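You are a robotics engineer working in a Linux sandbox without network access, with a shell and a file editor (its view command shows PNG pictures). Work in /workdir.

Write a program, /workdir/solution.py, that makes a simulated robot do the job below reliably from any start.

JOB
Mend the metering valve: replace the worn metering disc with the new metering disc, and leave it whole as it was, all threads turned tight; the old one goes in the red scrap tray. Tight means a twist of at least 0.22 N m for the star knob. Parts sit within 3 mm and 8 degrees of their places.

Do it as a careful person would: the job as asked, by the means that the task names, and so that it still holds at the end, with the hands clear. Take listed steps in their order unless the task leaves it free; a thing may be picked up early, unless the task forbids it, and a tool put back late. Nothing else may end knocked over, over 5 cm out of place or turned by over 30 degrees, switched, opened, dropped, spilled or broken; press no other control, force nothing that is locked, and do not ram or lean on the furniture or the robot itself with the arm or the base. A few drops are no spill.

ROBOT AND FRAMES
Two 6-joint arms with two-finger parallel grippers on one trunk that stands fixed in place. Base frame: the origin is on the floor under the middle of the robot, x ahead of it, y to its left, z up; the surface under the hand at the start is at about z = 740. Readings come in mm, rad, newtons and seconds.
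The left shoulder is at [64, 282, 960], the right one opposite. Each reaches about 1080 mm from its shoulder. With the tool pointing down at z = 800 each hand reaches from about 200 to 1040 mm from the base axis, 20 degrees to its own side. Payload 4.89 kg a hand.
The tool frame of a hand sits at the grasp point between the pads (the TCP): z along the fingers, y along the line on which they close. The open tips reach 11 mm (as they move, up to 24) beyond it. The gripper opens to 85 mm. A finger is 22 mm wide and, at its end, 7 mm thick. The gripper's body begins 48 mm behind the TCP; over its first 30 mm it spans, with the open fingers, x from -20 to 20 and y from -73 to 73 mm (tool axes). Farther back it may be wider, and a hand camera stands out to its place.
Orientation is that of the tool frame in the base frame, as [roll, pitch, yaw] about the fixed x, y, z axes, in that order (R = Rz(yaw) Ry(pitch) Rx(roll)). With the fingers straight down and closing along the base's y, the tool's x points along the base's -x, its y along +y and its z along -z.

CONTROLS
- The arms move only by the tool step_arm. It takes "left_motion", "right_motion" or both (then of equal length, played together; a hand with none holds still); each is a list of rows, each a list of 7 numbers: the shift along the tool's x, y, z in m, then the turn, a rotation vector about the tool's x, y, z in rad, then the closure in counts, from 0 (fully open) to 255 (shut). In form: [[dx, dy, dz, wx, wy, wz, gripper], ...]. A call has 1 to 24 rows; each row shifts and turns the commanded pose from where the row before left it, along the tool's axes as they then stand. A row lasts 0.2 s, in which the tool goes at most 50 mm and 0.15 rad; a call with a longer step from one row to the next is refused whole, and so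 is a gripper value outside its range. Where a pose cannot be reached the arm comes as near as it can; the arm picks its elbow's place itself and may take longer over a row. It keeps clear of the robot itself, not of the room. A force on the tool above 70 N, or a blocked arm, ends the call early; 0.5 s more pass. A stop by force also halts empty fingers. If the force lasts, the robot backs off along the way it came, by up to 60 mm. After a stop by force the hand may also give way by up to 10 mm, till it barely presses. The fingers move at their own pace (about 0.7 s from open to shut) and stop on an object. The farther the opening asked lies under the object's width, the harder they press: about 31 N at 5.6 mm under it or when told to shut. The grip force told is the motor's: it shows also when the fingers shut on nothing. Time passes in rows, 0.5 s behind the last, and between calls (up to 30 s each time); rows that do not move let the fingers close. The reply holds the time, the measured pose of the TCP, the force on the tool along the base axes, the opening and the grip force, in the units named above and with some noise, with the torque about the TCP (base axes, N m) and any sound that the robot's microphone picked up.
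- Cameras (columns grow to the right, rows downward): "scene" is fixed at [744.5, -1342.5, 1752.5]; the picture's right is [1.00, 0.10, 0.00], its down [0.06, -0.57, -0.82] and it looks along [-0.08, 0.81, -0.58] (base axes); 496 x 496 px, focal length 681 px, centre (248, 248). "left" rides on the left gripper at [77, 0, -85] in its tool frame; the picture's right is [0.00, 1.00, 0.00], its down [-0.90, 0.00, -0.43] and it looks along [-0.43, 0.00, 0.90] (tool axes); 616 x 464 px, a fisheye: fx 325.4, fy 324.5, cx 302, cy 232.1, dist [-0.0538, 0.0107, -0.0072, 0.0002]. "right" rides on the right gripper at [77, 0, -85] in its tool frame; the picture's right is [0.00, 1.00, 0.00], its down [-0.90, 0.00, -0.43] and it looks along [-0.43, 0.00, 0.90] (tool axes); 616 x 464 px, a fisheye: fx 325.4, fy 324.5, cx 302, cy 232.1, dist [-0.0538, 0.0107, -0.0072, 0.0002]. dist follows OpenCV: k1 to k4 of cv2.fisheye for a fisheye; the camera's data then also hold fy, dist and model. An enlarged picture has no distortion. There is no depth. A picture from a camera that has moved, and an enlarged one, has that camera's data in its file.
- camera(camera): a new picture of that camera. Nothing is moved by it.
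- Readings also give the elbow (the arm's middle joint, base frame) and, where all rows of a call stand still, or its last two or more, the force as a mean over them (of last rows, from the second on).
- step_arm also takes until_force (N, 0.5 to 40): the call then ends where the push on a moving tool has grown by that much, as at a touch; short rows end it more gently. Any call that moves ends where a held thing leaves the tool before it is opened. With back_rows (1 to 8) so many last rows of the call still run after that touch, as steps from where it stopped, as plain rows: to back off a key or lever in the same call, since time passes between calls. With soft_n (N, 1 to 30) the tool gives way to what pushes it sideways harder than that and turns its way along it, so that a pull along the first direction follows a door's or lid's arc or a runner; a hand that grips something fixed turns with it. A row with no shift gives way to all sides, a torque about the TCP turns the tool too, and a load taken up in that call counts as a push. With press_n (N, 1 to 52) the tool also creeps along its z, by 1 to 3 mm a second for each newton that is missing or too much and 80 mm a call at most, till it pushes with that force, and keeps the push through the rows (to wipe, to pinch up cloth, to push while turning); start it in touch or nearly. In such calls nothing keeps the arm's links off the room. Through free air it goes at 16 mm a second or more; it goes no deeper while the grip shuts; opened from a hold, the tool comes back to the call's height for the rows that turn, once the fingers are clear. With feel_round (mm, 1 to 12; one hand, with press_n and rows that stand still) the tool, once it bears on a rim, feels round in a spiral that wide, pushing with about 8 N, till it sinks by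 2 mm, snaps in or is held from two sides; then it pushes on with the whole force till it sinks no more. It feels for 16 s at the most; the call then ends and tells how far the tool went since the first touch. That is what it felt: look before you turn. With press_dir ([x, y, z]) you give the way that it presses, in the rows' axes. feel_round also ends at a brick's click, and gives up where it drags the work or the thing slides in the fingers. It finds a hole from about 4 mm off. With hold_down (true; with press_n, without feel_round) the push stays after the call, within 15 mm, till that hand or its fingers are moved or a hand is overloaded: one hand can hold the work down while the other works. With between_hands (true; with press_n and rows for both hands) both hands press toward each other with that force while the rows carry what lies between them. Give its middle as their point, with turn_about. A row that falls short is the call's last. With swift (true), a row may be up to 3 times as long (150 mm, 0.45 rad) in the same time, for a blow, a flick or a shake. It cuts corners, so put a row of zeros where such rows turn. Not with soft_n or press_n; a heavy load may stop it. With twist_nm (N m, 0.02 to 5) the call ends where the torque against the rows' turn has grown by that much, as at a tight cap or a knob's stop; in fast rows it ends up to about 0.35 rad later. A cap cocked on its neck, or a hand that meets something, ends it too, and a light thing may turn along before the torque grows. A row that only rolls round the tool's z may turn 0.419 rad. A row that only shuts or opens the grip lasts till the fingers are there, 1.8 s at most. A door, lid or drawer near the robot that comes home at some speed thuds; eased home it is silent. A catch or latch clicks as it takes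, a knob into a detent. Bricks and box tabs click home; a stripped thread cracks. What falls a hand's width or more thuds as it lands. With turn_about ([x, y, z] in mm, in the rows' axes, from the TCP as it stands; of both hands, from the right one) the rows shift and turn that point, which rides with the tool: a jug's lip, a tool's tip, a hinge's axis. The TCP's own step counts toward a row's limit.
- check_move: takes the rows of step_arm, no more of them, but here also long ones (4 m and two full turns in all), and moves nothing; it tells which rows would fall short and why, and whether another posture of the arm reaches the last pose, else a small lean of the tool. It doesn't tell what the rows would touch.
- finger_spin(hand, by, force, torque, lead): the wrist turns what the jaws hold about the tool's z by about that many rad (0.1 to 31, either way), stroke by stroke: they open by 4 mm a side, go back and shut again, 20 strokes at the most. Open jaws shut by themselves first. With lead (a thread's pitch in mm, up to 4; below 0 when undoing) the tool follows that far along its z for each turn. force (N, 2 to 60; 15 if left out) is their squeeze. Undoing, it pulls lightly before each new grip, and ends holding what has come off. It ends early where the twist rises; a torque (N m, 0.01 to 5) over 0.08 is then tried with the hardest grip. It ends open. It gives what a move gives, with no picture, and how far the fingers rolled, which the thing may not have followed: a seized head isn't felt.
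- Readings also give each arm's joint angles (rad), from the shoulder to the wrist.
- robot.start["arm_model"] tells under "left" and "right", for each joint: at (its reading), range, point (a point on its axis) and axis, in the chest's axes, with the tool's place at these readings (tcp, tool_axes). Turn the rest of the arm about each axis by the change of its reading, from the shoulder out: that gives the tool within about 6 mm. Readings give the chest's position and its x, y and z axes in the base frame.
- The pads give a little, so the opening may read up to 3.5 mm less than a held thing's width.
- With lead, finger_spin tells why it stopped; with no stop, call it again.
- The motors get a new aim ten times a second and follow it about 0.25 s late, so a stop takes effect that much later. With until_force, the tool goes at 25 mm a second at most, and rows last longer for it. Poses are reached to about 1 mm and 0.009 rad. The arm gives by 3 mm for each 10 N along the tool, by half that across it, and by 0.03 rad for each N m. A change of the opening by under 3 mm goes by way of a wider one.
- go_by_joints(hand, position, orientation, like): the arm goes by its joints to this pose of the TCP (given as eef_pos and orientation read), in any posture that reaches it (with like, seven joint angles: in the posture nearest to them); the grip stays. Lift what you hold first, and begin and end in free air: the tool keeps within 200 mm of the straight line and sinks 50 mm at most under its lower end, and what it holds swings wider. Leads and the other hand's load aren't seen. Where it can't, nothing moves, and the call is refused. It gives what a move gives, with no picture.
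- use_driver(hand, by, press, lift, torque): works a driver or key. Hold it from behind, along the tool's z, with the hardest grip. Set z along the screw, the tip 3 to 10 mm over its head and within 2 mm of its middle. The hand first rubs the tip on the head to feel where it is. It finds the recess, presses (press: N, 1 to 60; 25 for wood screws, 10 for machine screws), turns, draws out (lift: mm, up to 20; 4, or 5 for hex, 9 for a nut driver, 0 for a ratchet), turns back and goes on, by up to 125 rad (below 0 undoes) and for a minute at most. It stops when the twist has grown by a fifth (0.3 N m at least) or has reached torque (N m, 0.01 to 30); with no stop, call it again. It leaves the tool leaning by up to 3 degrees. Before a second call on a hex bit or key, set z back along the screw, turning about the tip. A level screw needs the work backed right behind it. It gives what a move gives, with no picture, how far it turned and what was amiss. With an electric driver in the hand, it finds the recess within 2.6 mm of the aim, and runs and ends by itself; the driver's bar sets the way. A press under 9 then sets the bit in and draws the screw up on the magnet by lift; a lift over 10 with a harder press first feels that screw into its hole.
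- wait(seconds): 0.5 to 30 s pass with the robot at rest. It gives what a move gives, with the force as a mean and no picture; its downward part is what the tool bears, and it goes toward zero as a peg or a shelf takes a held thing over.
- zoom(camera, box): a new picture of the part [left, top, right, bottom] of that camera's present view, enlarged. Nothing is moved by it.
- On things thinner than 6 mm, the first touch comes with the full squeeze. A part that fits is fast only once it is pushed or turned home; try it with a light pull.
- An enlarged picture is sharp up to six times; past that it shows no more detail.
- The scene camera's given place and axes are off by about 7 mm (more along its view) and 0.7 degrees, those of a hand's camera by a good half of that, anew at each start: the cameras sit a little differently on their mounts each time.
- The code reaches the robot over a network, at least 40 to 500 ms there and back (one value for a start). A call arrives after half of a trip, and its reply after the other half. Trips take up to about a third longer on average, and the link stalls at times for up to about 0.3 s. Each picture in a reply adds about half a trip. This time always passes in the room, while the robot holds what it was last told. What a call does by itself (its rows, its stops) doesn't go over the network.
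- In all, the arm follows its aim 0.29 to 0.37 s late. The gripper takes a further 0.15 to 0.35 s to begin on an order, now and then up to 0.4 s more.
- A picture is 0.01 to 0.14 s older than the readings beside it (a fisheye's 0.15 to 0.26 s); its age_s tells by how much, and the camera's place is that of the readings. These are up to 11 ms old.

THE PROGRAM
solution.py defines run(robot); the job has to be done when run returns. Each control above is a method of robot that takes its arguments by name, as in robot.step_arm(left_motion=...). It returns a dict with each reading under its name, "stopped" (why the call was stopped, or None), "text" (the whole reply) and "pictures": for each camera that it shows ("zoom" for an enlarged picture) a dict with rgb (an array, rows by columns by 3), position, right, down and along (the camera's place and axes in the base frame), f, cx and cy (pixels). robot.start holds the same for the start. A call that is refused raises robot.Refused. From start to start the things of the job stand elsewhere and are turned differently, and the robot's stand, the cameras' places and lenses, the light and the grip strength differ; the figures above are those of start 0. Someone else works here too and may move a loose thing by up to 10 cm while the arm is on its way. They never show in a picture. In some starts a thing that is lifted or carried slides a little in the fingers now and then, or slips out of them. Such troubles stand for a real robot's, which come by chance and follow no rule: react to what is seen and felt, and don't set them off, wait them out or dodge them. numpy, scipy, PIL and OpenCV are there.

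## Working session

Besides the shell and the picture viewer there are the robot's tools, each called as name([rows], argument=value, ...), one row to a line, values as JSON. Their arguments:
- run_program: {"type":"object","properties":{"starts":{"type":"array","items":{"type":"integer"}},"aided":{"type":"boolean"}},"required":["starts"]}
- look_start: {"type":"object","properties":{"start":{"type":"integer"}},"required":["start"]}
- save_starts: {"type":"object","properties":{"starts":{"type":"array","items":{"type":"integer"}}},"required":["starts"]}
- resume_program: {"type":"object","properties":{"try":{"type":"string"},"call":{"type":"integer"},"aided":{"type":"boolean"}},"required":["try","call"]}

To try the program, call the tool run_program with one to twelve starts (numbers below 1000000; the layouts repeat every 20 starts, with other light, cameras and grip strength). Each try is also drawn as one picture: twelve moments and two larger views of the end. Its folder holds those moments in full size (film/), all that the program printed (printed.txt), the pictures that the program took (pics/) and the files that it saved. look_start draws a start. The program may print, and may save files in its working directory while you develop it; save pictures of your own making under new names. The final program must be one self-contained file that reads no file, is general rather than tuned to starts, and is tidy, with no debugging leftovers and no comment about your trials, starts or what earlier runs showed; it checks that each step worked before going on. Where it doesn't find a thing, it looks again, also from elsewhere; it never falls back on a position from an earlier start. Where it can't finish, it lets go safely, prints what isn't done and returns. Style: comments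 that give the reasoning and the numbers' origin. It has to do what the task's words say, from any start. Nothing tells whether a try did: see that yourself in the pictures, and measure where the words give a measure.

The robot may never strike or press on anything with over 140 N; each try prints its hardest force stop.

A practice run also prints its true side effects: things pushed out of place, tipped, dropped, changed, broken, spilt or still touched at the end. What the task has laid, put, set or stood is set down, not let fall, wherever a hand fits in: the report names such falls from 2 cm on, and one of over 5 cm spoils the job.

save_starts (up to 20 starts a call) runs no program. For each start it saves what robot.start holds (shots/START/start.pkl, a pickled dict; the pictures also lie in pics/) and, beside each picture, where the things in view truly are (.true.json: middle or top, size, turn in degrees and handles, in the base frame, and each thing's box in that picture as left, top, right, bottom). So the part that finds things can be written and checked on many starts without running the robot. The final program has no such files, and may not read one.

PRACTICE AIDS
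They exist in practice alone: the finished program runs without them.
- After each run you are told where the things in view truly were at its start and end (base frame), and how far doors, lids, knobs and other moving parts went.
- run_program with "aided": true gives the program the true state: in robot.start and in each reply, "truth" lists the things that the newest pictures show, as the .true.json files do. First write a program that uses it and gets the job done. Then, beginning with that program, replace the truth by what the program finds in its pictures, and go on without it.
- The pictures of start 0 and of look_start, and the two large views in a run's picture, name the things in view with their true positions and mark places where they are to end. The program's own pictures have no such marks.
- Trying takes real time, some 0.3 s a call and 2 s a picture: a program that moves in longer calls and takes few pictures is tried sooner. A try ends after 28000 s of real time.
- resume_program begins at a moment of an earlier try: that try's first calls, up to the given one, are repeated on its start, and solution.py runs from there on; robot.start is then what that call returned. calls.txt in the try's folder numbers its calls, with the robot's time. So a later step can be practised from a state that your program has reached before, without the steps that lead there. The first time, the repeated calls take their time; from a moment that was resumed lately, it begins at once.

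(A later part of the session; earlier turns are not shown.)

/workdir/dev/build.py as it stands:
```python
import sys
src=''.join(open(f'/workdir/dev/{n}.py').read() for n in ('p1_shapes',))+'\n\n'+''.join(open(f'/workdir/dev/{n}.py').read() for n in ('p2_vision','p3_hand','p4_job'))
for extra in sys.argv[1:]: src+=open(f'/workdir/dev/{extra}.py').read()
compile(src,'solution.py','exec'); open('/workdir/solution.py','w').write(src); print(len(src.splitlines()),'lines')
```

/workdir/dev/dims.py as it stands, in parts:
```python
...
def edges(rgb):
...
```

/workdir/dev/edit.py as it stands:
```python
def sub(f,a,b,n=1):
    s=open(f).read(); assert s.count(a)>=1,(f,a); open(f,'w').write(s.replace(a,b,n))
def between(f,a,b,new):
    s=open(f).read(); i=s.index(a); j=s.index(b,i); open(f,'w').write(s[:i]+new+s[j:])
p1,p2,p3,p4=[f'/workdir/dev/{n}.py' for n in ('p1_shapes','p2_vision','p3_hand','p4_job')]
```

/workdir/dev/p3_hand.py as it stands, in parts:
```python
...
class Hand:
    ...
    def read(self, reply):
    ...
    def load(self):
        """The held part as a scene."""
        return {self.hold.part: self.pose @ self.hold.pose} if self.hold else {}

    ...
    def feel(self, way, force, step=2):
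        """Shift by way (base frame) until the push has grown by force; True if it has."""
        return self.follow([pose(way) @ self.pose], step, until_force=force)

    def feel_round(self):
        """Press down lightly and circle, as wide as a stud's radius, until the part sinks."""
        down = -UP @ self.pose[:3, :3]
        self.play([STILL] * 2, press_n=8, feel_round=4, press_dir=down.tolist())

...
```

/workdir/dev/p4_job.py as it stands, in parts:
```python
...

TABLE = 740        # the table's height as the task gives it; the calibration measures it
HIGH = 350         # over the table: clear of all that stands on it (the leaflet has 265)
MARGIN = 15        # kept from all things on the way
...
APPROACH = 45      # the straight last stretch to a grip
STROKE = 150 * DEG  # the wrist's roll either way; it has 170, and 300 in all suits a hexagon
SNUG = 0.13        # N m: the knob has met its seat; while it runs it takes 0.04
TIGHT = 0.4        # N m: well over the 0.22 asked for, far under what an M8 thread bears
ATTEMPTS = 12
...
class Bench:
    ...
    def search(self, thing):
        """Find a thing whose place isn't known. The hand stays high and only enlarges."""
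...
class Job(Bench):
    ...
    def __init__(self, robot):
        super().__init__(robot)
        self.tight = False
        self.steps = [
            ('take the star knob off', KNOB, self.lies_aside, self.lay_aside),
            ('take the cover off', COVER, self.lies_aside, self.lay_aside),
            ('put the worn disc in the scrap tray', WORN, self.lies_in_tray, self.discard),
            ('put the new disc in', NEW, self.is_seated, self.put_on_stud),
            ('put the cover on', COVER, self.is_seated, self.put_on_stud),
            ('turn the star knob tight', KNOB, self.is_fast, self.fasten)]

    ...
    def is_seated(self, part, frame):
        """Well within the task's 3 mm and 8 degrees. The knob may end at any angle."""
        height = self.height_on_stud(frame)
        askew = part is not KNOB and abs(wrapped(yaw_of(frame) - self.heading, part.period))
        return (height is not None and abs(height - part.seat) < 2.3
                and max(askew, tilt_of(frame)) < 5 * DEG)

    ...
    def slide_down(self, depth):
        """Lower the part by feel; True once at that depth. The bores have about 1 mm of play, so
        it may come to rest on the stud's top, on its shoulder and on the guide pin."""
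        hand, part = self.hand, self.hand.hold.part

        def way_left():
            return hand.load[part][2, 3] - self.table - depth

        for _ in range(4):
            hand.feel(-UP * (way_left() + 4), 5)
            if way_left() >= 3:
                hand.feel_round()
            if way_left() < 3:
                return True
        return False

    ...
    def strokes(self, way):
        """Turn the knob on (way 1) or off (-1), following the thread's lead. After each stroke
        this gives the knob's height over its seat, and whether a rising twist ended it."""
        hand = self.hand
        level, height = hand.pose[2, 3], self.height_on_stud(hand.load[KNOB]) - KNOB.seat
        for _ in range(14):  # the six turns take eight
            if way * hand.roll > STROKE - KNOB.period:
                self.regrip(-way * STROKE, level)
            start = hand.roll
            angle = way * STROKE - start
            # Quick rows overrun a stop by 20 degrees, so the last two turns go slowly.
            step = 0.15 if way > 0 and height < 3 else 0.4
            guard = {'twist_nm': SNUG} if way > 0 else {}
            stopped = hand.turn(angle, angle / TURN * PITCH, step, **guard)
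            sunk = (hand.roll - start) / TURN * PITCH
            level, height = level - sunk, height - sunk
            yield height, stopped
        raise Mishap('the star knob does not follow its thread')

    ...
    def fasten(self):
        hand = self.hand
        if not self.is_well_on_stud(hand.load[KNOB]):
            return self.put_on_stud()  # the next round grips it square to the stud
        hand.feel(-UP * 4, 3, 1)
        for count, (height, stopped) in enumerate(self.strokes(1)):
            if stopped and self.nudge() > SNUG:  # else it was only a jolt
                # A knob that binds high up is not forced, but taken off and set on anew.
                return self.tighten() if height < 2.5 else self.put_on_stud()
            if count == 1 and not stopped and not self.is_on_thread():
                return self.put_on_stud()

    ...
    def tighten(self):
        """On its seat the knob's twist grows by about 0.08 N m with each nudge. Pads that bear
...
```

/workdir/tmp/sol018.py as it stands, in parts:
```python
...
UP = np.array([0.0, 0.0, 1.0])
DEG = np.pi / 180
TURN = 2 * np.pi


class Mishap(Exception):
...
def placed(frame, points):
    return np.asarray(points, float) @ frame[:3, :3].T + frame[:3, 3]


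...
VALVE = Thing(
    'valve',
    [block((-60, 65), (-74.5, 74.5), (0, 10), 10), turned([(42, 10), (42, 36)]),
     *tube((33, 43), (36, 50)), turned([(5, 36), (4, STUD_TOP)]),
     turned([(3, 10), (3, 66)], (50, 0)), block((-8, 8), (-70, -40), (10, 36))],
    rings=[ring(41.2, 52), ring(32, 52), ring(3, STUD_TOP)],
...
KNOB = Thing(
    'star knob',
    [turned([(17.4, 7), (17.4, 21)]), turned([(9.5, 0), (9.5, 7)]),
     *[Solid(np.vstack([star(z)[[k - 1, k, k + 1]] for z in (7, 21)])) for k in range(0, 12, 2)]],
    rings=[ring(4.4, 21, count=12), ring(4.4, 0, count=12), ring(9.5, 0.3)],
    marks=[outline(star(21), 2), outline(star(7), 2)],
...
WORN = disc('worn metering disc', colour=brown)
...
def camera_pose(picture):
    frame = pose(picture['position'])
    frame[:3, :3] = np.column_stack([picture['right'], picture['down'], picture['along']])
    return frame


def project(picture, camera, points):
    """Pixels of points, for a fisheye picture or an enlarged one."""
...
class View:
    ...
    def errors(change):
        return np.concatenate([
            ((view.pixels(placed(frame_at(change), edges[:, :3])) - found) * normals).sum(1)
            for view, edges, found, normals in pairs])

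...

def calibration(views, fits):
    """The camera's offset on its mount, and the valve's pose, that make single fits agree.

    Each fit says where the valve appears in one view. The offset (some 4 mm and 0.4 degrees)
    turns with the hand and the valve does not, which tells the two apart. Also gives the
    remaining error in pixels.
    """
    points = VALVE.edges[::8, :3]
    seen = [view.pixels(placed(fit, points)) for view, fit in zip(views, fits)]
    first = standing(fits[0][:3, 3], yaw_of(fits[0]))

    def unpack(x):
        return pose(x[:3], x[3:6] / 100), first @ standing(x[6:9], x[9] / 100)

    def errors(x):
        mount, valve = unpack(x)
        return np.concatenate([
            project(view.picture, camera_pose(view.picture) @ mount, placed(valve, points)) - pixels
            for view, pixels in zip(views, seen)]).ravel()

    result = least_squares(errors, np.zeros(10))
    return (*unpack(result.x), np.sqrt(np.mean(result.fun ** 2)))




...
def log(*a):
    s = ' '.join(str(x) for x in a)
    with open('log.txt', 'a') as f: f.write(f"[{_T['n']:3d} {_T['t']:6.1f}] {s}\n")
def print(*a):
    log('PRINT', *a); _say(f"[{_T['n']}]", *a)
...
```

```bash
cd /workdir && for s in 30 31 32 33 34 35 36 37 38 39; do echo -n "$s: "; grep "feel_round\|< slide_down\|< nudge" runs/020_start$s/log.txt | python -c "
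import sys,re
o=[]
for l in sys.stdin:
    if 'feel_round' in l: o.append('R('+l.split('hand): ')[-1][:14]+')')
    elif 'slide' in l: o.append(('T' if 'True' in l else 'F')+l.split(',')[-1].strip()[:-1])
    else: o.append(l.split()[-3][1:-1])
print(*o)"; done; f(){ cut -c1-190 runs/020_start$1/log.txt | awk -F'[][ ]+' -v a=$2 -v b=$3 '$2>=a && $2<=b' | grep -v "fit_standing\|fit_lying\|fit_on_stud\|     [lr] \|fit_leaflet\|get_clear\|let_go"; }; f 35 152 172; f 32 207 262 | grep "fit_loose\|< grip\|> lay\|> put"
```

```text
30: T36.4 T53.2 R(it sank and be) T84.5 .04 .47 .45
31: T36.3 T52.2 R(it sank and be) T86.9 .36 .29 .46 .35 .22 .06 .10 .51 .71
32: T36.0 T51.3 T84.0 .23 .35 .50 .58
33: R(it sank and be) T36.2 T51.9 R(it sank and be) T84.6 .19 .25 .22 .39 .38 .26 .15 .09 .01 .49 .58
34: R(it sank and be) T35.8 R(it sank and be) T51.2 R(it sank and be) T83.9 .21 .29 .41 .42
35: T35.8 R(it sank and be) T50.5 T83.9 .20 .30 .35 .39 .52 .46
36: R(it sank and be) T36.4 R(it sank and be) T51.9 T85.2 .24 .37 .49 .51
37: R([159  329.7]  ) T37.4 T53.9 T84.4 .27 .38 .45 .53
38: T36.5 T51.9 R(it sank and be) T84.9 .25 .28 .08 .30 .41 .35 .52 .62
39: T36.0 T51.5 T84.5 .12 .24 .16 0.04 .28 .32 .39 .35 .62 .60
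[152  316.1] PRINT The new metering disc slipped out of the fingers; trying again.
[153  318.3] > find new metering disc
[153  318.3] > search new metering disc
[157  323.3]  fit_loose fit042 new metering disc 0.85 [439.8,177.8,739.6] tilt 0.7 yaw 36.6 mid [439.7,177.6,755.6] 2.3s  | true c [441.0, 177.0, 756.0] z [740.0, 772.0] tilt 0 yaw 38.0
[163  337.0]  fit_loose fit043 new metering disc 0.99 [439.8,176.0,740.6] tilt 0.3 yaw -8.3 mid [439.7,176.0,756.6] 1.1s  | true c [441.0, 177.0, 756.0] z [740.0, 772.0] tilt 0 yaw 38.0
[163  337.0] > grip new metering disc
[166  341.9]  best_fit fit044 new metering disc 0.00 [439.8,176.0,740.6] tilt 0.0 yaw -8.3 mid [439.8,176.0,756.6] 0.1s  | true c [409.0, 260.0, 756.0] z [740.0, 772.0] tilt 0 yaw 35.0
[166  341.9] PRINT The new metering disc is no longer where it was; trying again.
[167  344.6] > find new metering disc
[167  344.6] > search new metering disc
[171  349.8]  fit_loose fit052 new metering disc 0.85 [408.1,260.7,739.9] tilt 0.8 yaw 36.5 mid [408.1,260.5,755.9] 2.2s  | true c [409.0, 260.0, 756.0] z [740.0, 772.0] tilt 0 yaw 35.0
[212  465.1]  fit_loose fit053 star knob 0.99 [510.8,165.1,761.8] tilt 179.3 yaw -129.1 mid [510.9,165.2,751.3] 1.7s  | true c [510.0, 167.0, 750.0] z [740.0, 761.0] tilt 180 yaw -70.0
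[218  479.0]  fit_loose fit054 star knob 1.00 [509.9,167.4,760.1] tilt 179.7 yaw 51.1 mid [509.9,167.4,749.6] 4.8s  | true c [510.0, 167.0, 750.0] z [740.0, 761.0] tilt 180 yaw -70.0
[223  493.5] < grip hold [-1.3,-0.2,7.8] axis [0.643,0.003,0.766] grip 39 tool tilt 40
[223  493.5] > put_on_stud
[223  493.5] > lay_aside
[234  520.4]  fit_loose fit056 star knob 0.97 [561.0,246.1,757.2] tilt 89.8 yaw 39.2 mid [567.6,238.0,757.3] 3.0s  | true c [568.0, 237.0, 758.0] z [732.0, 785.0] tilt 90 yaw 39.0
[239  535.5] < grip hold [-12.0,0.1,13.0] axis [0.985,0.002,-0.172] grip 39 tool tilt 12
[239  535.5] > put_on_stud
[239  535.5] > lay_aside
[250  560.7]  fit_loose fit058 star knob 1.00 [560.6,245.1,739.2] tilt 0.7 yaw 6.6 mid [560.5,245.1,749.7] 0.3s  | true c [561.0, 244.0, 750.0] z [740.0, 761.0] tilt 0 yaw 66.0
[255  572.2] < grip hold [-0.3,-0.1,27.3] axis [0.002,0.002,-1.0] grip 39 tool tilt 0
[255  572.2] > put_on_stud
```

View /workdir/runs/020_start32/film.png

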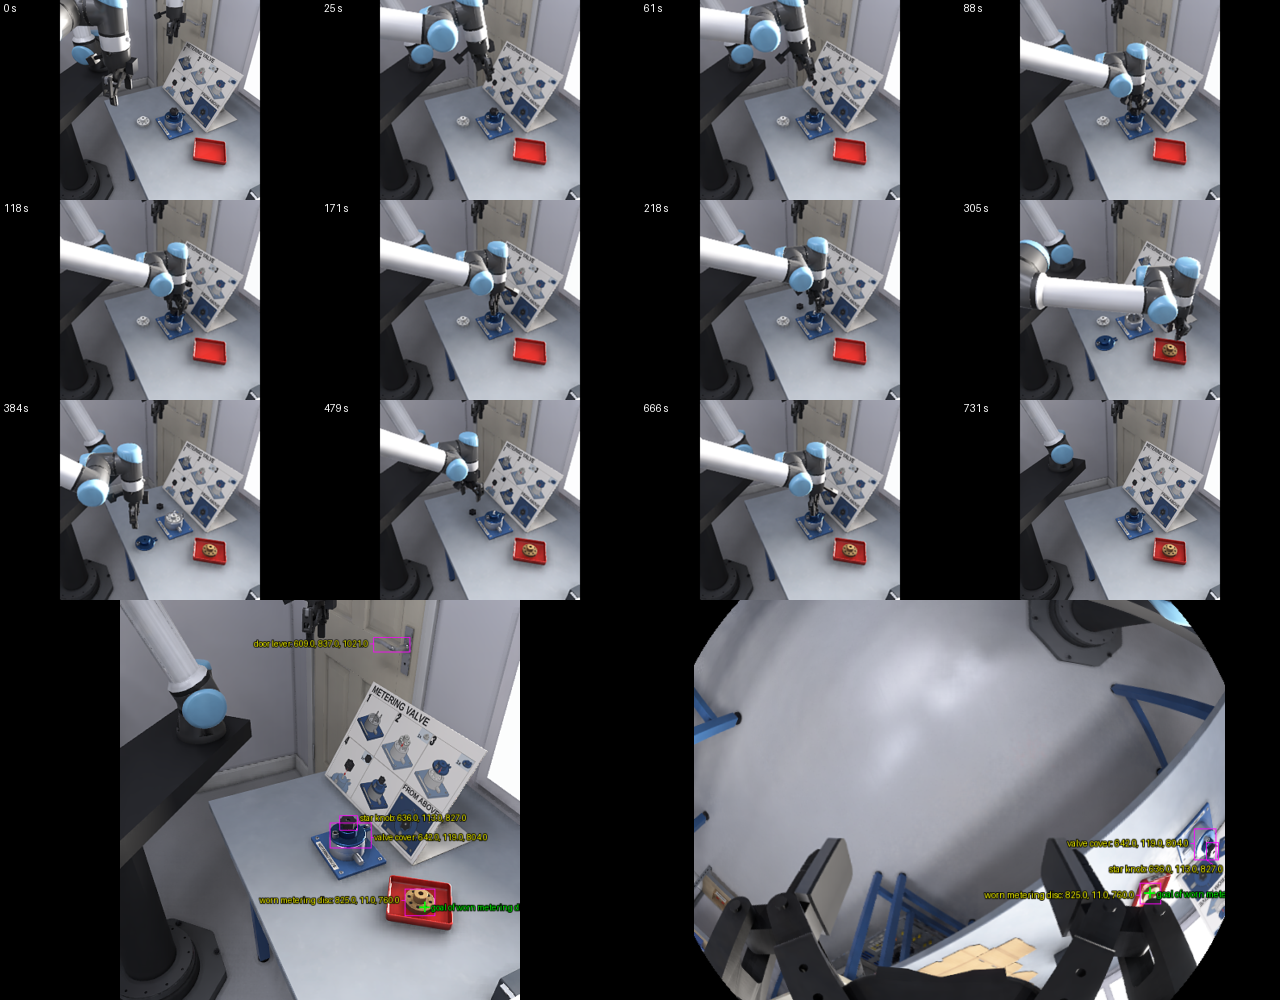

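```bash
cd /workdir && grep -h "heard" runs/018_*/log.txt runs/020_*/log.txt | sed 's/.*heard/heard/' | sort | uniq -c; cut -c1-190 runs/020_start37/log.txt | awk -F'[][ ]+' '$2>=157 && $2<=162' | grep -v "> "; grep "nudge\|let_go" runs/020_start36/log.txt | tail -4; cp solution.py tmp/sol020.py
cat > solution.py <<'EOF'
import numpy as np
def run(robot):
    s=robot.start; print(s['left_joint angles'])
    o=[]
    for i in range(24):
        r=robot.step_arm(left_motion=[[0,0,0,0,0,np.radians(4),255]])
        o.append(f"{r['left_wrist_torque'][2]:.2f}/{r['left_grip_width']}"+''.join(l for l in r['text'].split('\n') if l.startswith('heard')))
        if abs(r['left_joint angles'][-1])>2.9: break
    print(*o); print(r['left_joint angles'])
EOF
```

```text
[157  303.5]     r  4r c255  p[429.8,-20.0,875.4] q6 0.58 w28.0 f[0.2,0.3,-0.6] tq[0.0,-0.05,-0.01] 
[158  308.8]     r 24r c255 {'until_force': 5} p[430.2,-19.6,831.4] q6 0.58 w28.0 f[-2.7,-1.8,-0.4] tq[-0.01,0.05,0.0] stopped in row 24 (right hand): the force on the tool changed by as muc
[159  329.7]     r  2r c255 {'press_n': 8, 'feel_round': 4, 'press_dir': [-0.03699155841118044, -0.0015915628699301528, 0.9993143106820513]} p[429.4,-20.4,813.8] q6 0.61 w28.0 f[-1.8,0.2,5.8
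[159  329.7] < slide_down True part at [-0.3,-0.4,37.4]
[160  332.4]     r  8r c129  p[430.8,-23.2,858.4] q6 0.61 w42.2 f[-0.1,-0.2,0.2] tq[0.01,-0.01,-0.04] 
[162  335.5]     r  8r c0  p[412.9,-13.4,903.9] q6 1.05 w85.1 f[-0.1,-0.3,0.2] tq[0.0,-0.01,0.02] 
[250  503.4] < nudge 0.490 w 36.7
[250  503.4] > nudge
[251  504.4] < nudge 0.511 w 36.7
[251  504.4] > let_go
```

```bash
cd /workdir && sed -n '/^\[159/p' runs/020_start37/log.txt | head -1 | cut -c120-400; grep -c "heard" runs/020_start32/log.txt; grep "^\[25[01]" runs/020_start36/log.txt | cut -c1-140; cut -c1-200 runs/020_start37/log.txt | awk -F'[][ ]+' '$2>=153 && $2<=167' | grep "fit_\|hold"
```

```text
 0.9993143106820513]} p[429.4,-20.4,813.8] q6 0.61 w28.0 f[-1.8,0.2,5.8] tq[-0.09,-0.01,0.08] 
0
[250  503.4]     r  1r c255  p[429.9,-19.5,845.2] q6 1.85 w36.7 f[0.9,1.7,0.1] tq[-0.15,0.02,0.49] 
[250  503.4] < nudge 0.490 w 36.7
[250  503.4] > nudge
[251  504.4]     r  1r c255  p[429.9,-19.5,845.2] q6 1.92 w36.7 f[0.4,-1.6,0.9] tq[0.08,-0.38,0.51] 
[251  504.4] < nudge 0.511 w 36.7
[251  504.4] > let_go
[154  299.8] > measure_hold
[155  299.8]  fit_held fit037 new metering disc 0.96 [428.1,-20.8,847.9] tilt 1.8 yaw 0.5 mid [427.6,-20.9,863.9] 0.5s  | true c [429.0, -21.0, 866.0] z [849.0, 882.0] tilt 0 yaw 2.0
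[155  299.8] < measure_hold hold [0.2,-0.0,39.3] axis [0.03,0.001,-1.0] grip 28 tool tilt 0
[166  338.9]   fit_on_stud  new metering disc 0.98 [429.7,-19.8,773.3] tilt 0.4 yaw 1.1 mid [429.6,-19.8,789.3] 0.4s  | true c [430.0, -20.0, 792.0] z [776.0, 808.0] tilt 0 yaw 0.0
[166  338.9]  fit_loose fit038 new metering disc 0.98 [429.7,-19.8,773.3] tilt 0.4 yaw 1.1 mid [429.6,-19.8,789.3] 0.6s  | true c [430.0, -20.0, 792.0] z [776.0, 808.0] tilt 0 yaw 0.0
```

resume_program(try="020_start36", call=251, aided=true)

```text
start 36: the program ran to its end; ended at 527 s after 24 calls; force stops 0; side effects: mv knob is still touched; picture: runs/021_start36/film.png
truly, at the start (base frame, mm): new metering disc middle [310.0, 180.0, 756.0], turned -62.0 degrees; valve cover middle [438.0, -20.0, 804.0], turned -90.0 degrees; star knob middle [430.0, -20.0, 827.0], turned -90.0 degrees; scrap top [369.0, -221.0, 744.0], turned -93.0 degrees; address label middle [481.0, -510.0, 815.0], turned -90.0 degrees; label feeder middle [526.0, -510.0, 777.0], turned -90.0 degrees; red scrap tray middle [369.0, -221.0, 751.0], turned -93.0 degrees; valve leaflet middle [737.0, 30.0, 873.0], turned -85.0 degrees
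truly, at the end (base frame, mm): new metering disc middle [430.0, -20.0, 792.0], turned -47.0 degrees; valve cover middle [437.0, -20.0, 804.0], turned -89.0 degrees; star knob middle [430.0, -20.0, 827.0], turned 35.0 degrees; worn metering disc middle [366.0, -223.0, 760.0], turned -90.0 degrees; scrap top [369.0, -221.0, 744.0], turned -93.0 degrees; red scrap tray middle [369.0, -221.0, 751.0], turned -93.0 degrees; valve leaflet middle [737.0, 30.0, 873.0], turned -85.0 degrees
truly, parts that move: brown mailer left inner wall turns from 90 (shut) to 0 (open) degrees: 0 at the start, 0 to 0 on the way, 0 at the end; brown mailer left wall top turns from 90 (shut) to 0 (open) degrees: 0 at the start, 0 to 0 on the way, 0 at the end
[-0.742, -0.37, 0.0, 2.014, 1.644, 1.571, -0.742]
0.00/0.1 -0.01/0.1 -0.01/0.1 0.02/0.1 0.05/0.1 0.00/0.1 -0.01/0.1 -0.01/0.1 -0.02/0.1 0.01/0.1 0.04/0.1 -0.03/0.1 -0.03/0.1 -0.01/0.1 0.00/0.1 -0.01/0.1 0.00/0.1 0.00/0.1 -0.02/0.1 -0.01/0.1 0.02/0.1 -0.01/0.1 0.01/0.1 -0.03/0.1
[-0.74, -0.367, 0.0, 2.012, 1.644, 1.571, -2.416]
```

```bash
cd /workdir && sed -i 's/left_/right_/g' solution.py && python - <<'EOF'
import re,glob
seat={'new':36,'worn':36,'valve':52,'star':77}
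import collections
D=collections.defaultdict(list)
for f in sorted(glob.glob('runs/018_start*/log.txt')+glob.glob('runs/020_start*/log.txt')):
    L=open(f).read().split('\n')
    for l in L:
        if '< calibrate' in l: v=[float(x) for x in re.search(r'valve \[(\S+)\]',l)[1].split(',')]; D['table'].append(round(v[2]-740,1))
        m=re.search(r'fit_loose fit\d+ (\w+) [a-z ]+ (\S+) \[(\S+)\] tilt (\S+).* z \[(\S+),',l)
        if m:
            p=[float(x) for x in m[3].split(',')]
            if abs(float(m[5])-740-seat.get(m[1],-99))<1.1 and abs(p[0]-v[0])<4: D[m[1]].append(round(p[2]-v[2]-seat[m[1]],1))
for k,x in D.items(): print(k,*sorted(x))
EOF
```

```text
table -2.8 -1.9 -1.0 -0.9 -0.8 -0.7 -0.6 -0.5 -0.5 -0.5 -0.2 -0.1 0.0 0.1 0.1 0.2 0.4 0.4 0.9 0.9 1.6 1.6
star -0.7 -0.7 -0.6 -0.5 -0.4 -0.3 -0.3 -0.3 -0.1 -0.1 0.0 0.0 0.0 0.0 0.0 0.1 0.1 0.1 0.3 0.3 0.4 0.4 0.5 0.5 0.6 0.6 0.6 0.6 0.6 0.7 0.7 0.7 0.7 0.7 0.7 0.7 0.8 1.0 1.0 1.1 1.1 1.2 1.9 1.9
valve -1.5 -1.3 -1.2 -1.0 -1.0 -1.0 -0.8 -0.7 -0.7 -0.5 -0.5 -0.4 -0.4 -0.4 -0.4 -0.3 -0.3 -0.3 -0.3 -0.2 -0.2 -0.2 -0.2 -0.1 0.0 0.1 0.1 0.2 0.2 0.3 0.3 0.3 0.3 0.4 0.4 0.4 0.5 0.5 0.6 0.6 0.6 0.7 0.8 1.2
worn -0.5 -0.5 -0.2 0.0 0.1 0.1 0.1 0.3 0.4 0.4 0.4 0.4 0.5 0.5 0.7 0.9 0.9 1.0 1.0 1.3 1.4 1.9
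new -0.6 -0.2 -0.2 -0.1 0.1 0.1 0.2 0.2 0.3 0.3 0.3 0.3 0.5 0.6 0.7 0.7 0.7 0.9 0.9 0.9 1.1 2.1
```

resume_program(try="020_start36", call=251, aided=true)

```text
start 36: the program ran to its end; ended at 518 s after 14 calls; force stops 0; side effects: mv knob is still touched; picture: runs/022_start36/film.png
truly, at the start (base frame, mm): new metering disc middle [310.0, 180.0, 756.0], turned -62.0 degrees; valve cover middle [438.0, -20.0, 804.0], turned -90.0 degrees; star knob middle [430.0, -20.0, 827.0], turned -90.0 degrees; scrap top [369.0, -221.0, 744.0], turned -93.0 degrees; address label middle [481.0, -510.0, 815.0], turned -90.0 degrees; label feeder middle [526.0, -510.0, 777.0], turned -90.0 degrees; red scrap tray middle [369.0, -221.0, 751.0], turned -93.0 degrees; valve leaflet middle [737.0, 30.0, 873.0], turned -85.0 degrees
truly, at the end (base frame, mm): valve cover middle [437.0, -20.0, 804.0], turned -89.0 degrees; star knob middle [430.0, -20.0, 827.0], turned 15.0 degrees; worn metering disc middle [366.0, -223.0, 760.0], turned -90.0 degrees; scrap top [369.0, -221.0, 744.0], turned -93.0 degrees; red scrap tray middle [369.0, -221.0, 751.0], turned -93.0 degrees; valve leaflet middle [737.0, 30.0, 873.0], turned -85.0 degrees
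[0.576, 0.351, 0.0, 1.984, 2.334, 1.569, 1.918]
0.62/36.6 0.56/37.3 0.82/37.3 0.92/37.3 0.84/37.3 1.05/37.6 0.83/38.6 0.78/39.2 0.67/39.8 0.60/40.0 0.53/40.0 0.39/39.8 0.27/39.8 0.09/38.8
[0.576, 0.351, 0.0, 1.984, 2.337, 1.571, 2.906]
```

```bash
cd /workdir && python - <<'EOF'
exec(open('dev/edit.py').read())
between(p2,'def calibration(views, fits):','''    points = VALVE.edges[::8, :3]''','''def calibration(views, fits):
    """The camera's offset on its mount, and the valve's pose, that make single fits agree.

    Each fit says where the valve appears in one view. The offset (some 4 mm and 0.4 degrees)
    turns with the hand and the valve does not, which tells the two apart. Also gives the
    remaining error in pixels.
    """
''')
between(p2,'    def errors(x):\n        mount, valve = unpack(x)','    return (*unpack(result.x)','''    def errors(x, trust):
        mount, valve = unpack(x)
        return np.append([
            project(view.picture, camera_pose(view.picture) @ mount, placed(valve, points)) - pixels
            for view, pixels in zip(views, seen)], trust * (valve[2, 3] - TABLE))

    result = least_squares(errors, np.zeros(10), args=(0,))
    # All views look down, so they tell the height only to about 3 mm. Where the table's stated
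    # height lies within that, it is the better figure.
    if abs(unpack(result.x)[1][2, 3] - TABLE) < 4:
        result = least_squares(errors, result.x, args=(100,))
''')
sub(p4,'''TABLE = 740        # the table's height as the task gives it; the calibration measures it
''','')
sub(p1,'''TURN = 2 * np.pi
''','''TURN = 2 * np.pi
TABLE = 740  # the table's height as the task gives it; the calibration checks it
''')
EOF
python dev/build.py hooks; cat > dev/t_seat.py <<'EOF'
import sys,os,pickle,cv2,numpy as np,multiprocessing as mp,re
def one(run_):
    rec=pickle.load(open(f'/workdir/runs/{run_}/rec.pkl','rb'))
    d=f'/workdir/tmp/rp/{run_}'; os.makedirs(d,exist_ok=True); os.chdir(d); open('log.txt','w')
    def un(r):
        r=dict(r)
        if r.get('pictures'): r['pictures']={k:{**p,'rgb':cv2.imdecode(p['rgb'],1)} for k,p in r['pictures'].items()}
        return r
    class R:
        Refused=type('Refused',(Exception,),{}); start=un(rec[0][2]); i=0
        def __getattr__(s,name):
            def call(**k):
                R.i+=1; assert rec[R.i][0]==name and R.i<118,(R.i,name,rec[R.i][0]); return un(rec[R.i][2])
            return call
    G={'__name__':'s'}; exec(open('/workdir/solution.py').read(),G); G['_CAP']=1e9; G['_say']=lambda *a:0
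    try: G['_run'](G['_Spy'](R()))
    except BaseException as e: pass
    out=[]
    for f in (f'/workdir/runs/{run_}/log.txt','log.txt'):
        o=[]
        for l in open(f):
            if l[0]=='[' and int(l[1:4])>117: break
            if '< calibrate' in l: v=[float(x) for x in re.search(r'valve \[(\S+)\]',l)[1].split(',')]; o.append(str(v))
            m=re.search(r'fit_loose fit\d+ (\w+) [a-z ]+ (\S+) \[(\S+)\] tilt (\S+).* z \[(\S+),',l)
            seat={'worn':36,'valve':52,'star':77}
            if m and abs(float(m[5])-740-seat.get(m[1],-99))<1.1: o.append(f"{float(m[3].split(',')[2])-v[2]-seat[m[1]]:.1f}")
        out.append(' '.join(o))
    return run_+' '+' -> '.join(out)
print('\n'.join(mp.Pool(2).map(one,sys.argv[1:],1)))
EOF
R=$(grep "< calibrate" runs/018_*/log.txt runs/020_*/log.txt | python -c "
import sys,re
for l in sys.stdin:
    if abs(float(re.search(r'valve \[(\S+)\]',l)[1].split(',')[2])-740)>0.85: print(l.split('/')[1])"); time python dev/t_seat.py $R
```

```text
1586 lines
018_start25 [479.8, 29.7, 740.9] 1.2 0.3 1.4 -> [479.8, 29.7, 740.0] 0.9
018_start26 [479.8, 30.2, 739.1] 1.9 1.2 1.9 -> [479.8, 30.2, 740.0] 2.0 1.1 2.0
018_start27 [428.9, -20.5, 738.1] 0.6 -0.4 0.4 -> [429.0, -20.5, 740.0] 1.0
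018_start29 [602.7, 77.1, 739.0] -0.1 0.3 0.1 -> [602.7, 77.1, 740.0] 0.1 0.3 0.3
018_start30 [480.6, 29.7, 741.6] 0.6 -0.3 0.4 -> [480.5, 29.7, 740.0] 0.2 -0.2 0.2
020_start30 [480.6, 29.7, 741.6] 0.7 -1.0 0.1 -> [480.5, 29.7, 740.0] 0.3 -0.9
020_start36 [430.1, -21.7, 740.9] 0.0 -0.4 0.4 -> [430.0, -21.7, 740.0] -0.2 -0.3 0.3
020_start37 [429.2, -19.9, 737.2] 0.7 0.2 0.9 -> [429.4, -19.9, 740.0] 1.2 0.0 1.2
real	1m59.398s
user	3m34.839s
sys	0m5.896s
```

```bash
cd /workdir && python - <<'EOF'
exec(open('dev/edit.py').read())
sub(p4,'''STROKE = 150 * DEG''','''HOME = 4           # this near its seat a part is on it: views tell heights to about 2 mm, and
#                    the next place where it can rest is 7 mm (the knob) or 14 mm higher
STROKE = 150 * DEG''')
sub(p4,'''        """Well within the task's 3 mm and 8 degrees. The knob may end at any angle."""''','''        """Home on the stud, and well within the task's 8 degrees; the knob may point any way."""''')
sub(p4,'abs(height - part.seat) < 2.3','abs(height - part.seat) < HOME')
sub(p4,'''            hand.feel(-UP * (way_left() + 4), 5)
            if way_left() >= 3:
                hand.feel_round()
            if way_left() < 3:''','''            hand.feel(-UP * (way_left() + HOME), 5)
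            if way_left() >= HOME:
                hand.feel_round()
            if way_left() < HOME:''')
sub(p4,'''so the last two turns go slowly.
            step = 0.15 if way > 0 and height < 3 else 0.4''','''so the last turns go slowly.
            step = 0.15 if way > 0 and height < HOME else 0.4''')
sub(p4,'self.tighten() if height < 2.5 else','self.tighten() if height < HOME else')
sub(p4,'''            ('turn the star knob tight', KNOB, self.is_fast, self.fasten)]''','''            ('turn the star knob tight', KNOB, self.is_fast, self.fasten),
            ('see that the worn disc is still in the tray', WORN, self.lies_in_tray, self.discard)]''')
sub(p4,"TIGHT = 0.4        # N m: well over the 0.22 asked for, far under what an M8 thread bears","TIGHT = 0.4        # N m: the 0.22 asked for, with room for the reading's noise of 0.03")
sub(p4,"TIGHT = 0.4        # N m: the 0.22 asked for, with room for the reading's noise of 0.03","TIGHT = 0.4        # N m: safely over the 0.22 asked for; the thread bears more than 1")
EOF
python dev/build.py hooks; awk 'length>100' dev/p*.py; sed -n 1,20p dev/p4_job.py
```

```text
1589 lines


# ------------------------------------------------------------------------------------------ job

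HIGH = 350         # over the table: clear of all that stands on it (the leaflet has 265)
MARGIN = 15        # kept from all things on the way
CARRY = 38         # a carried part's height over the table: it clears a 32 mm disc
SPARE_WIDTH = 14   # the fingers open this much wider than a part
APPROACH = 45      # the straight last stretch to a grip
HOME = 4           # this near its seat a part is on it: views tell heights to about 2 mm, and
#                    the next place where it can rest is 7 mm (the knob) or 14 mm higher
STROKE = 150 * DEG  # the wrist's roll either way; it has 170, and 300 in all suits a hexagon
SNUG = 0.13        # N m: the knob has met its seat; while it runs it takes 0.04
TIGHT = 0.4        # N m: safely over the 0.22 asked for; the thread bears more than 1
ATTEMPTS = 12

# Overviews: the point aimed at (in the valve's frame), the hand's yaw and its lean.
STATIONS = [((100, 0, 50), 0, 0.2), ((0, 140, 50), 0.8, -0.1), ((0, -140, 50), -0.8, -0.1),
            ((-120, 0, 50), 0, -0.3)]
```

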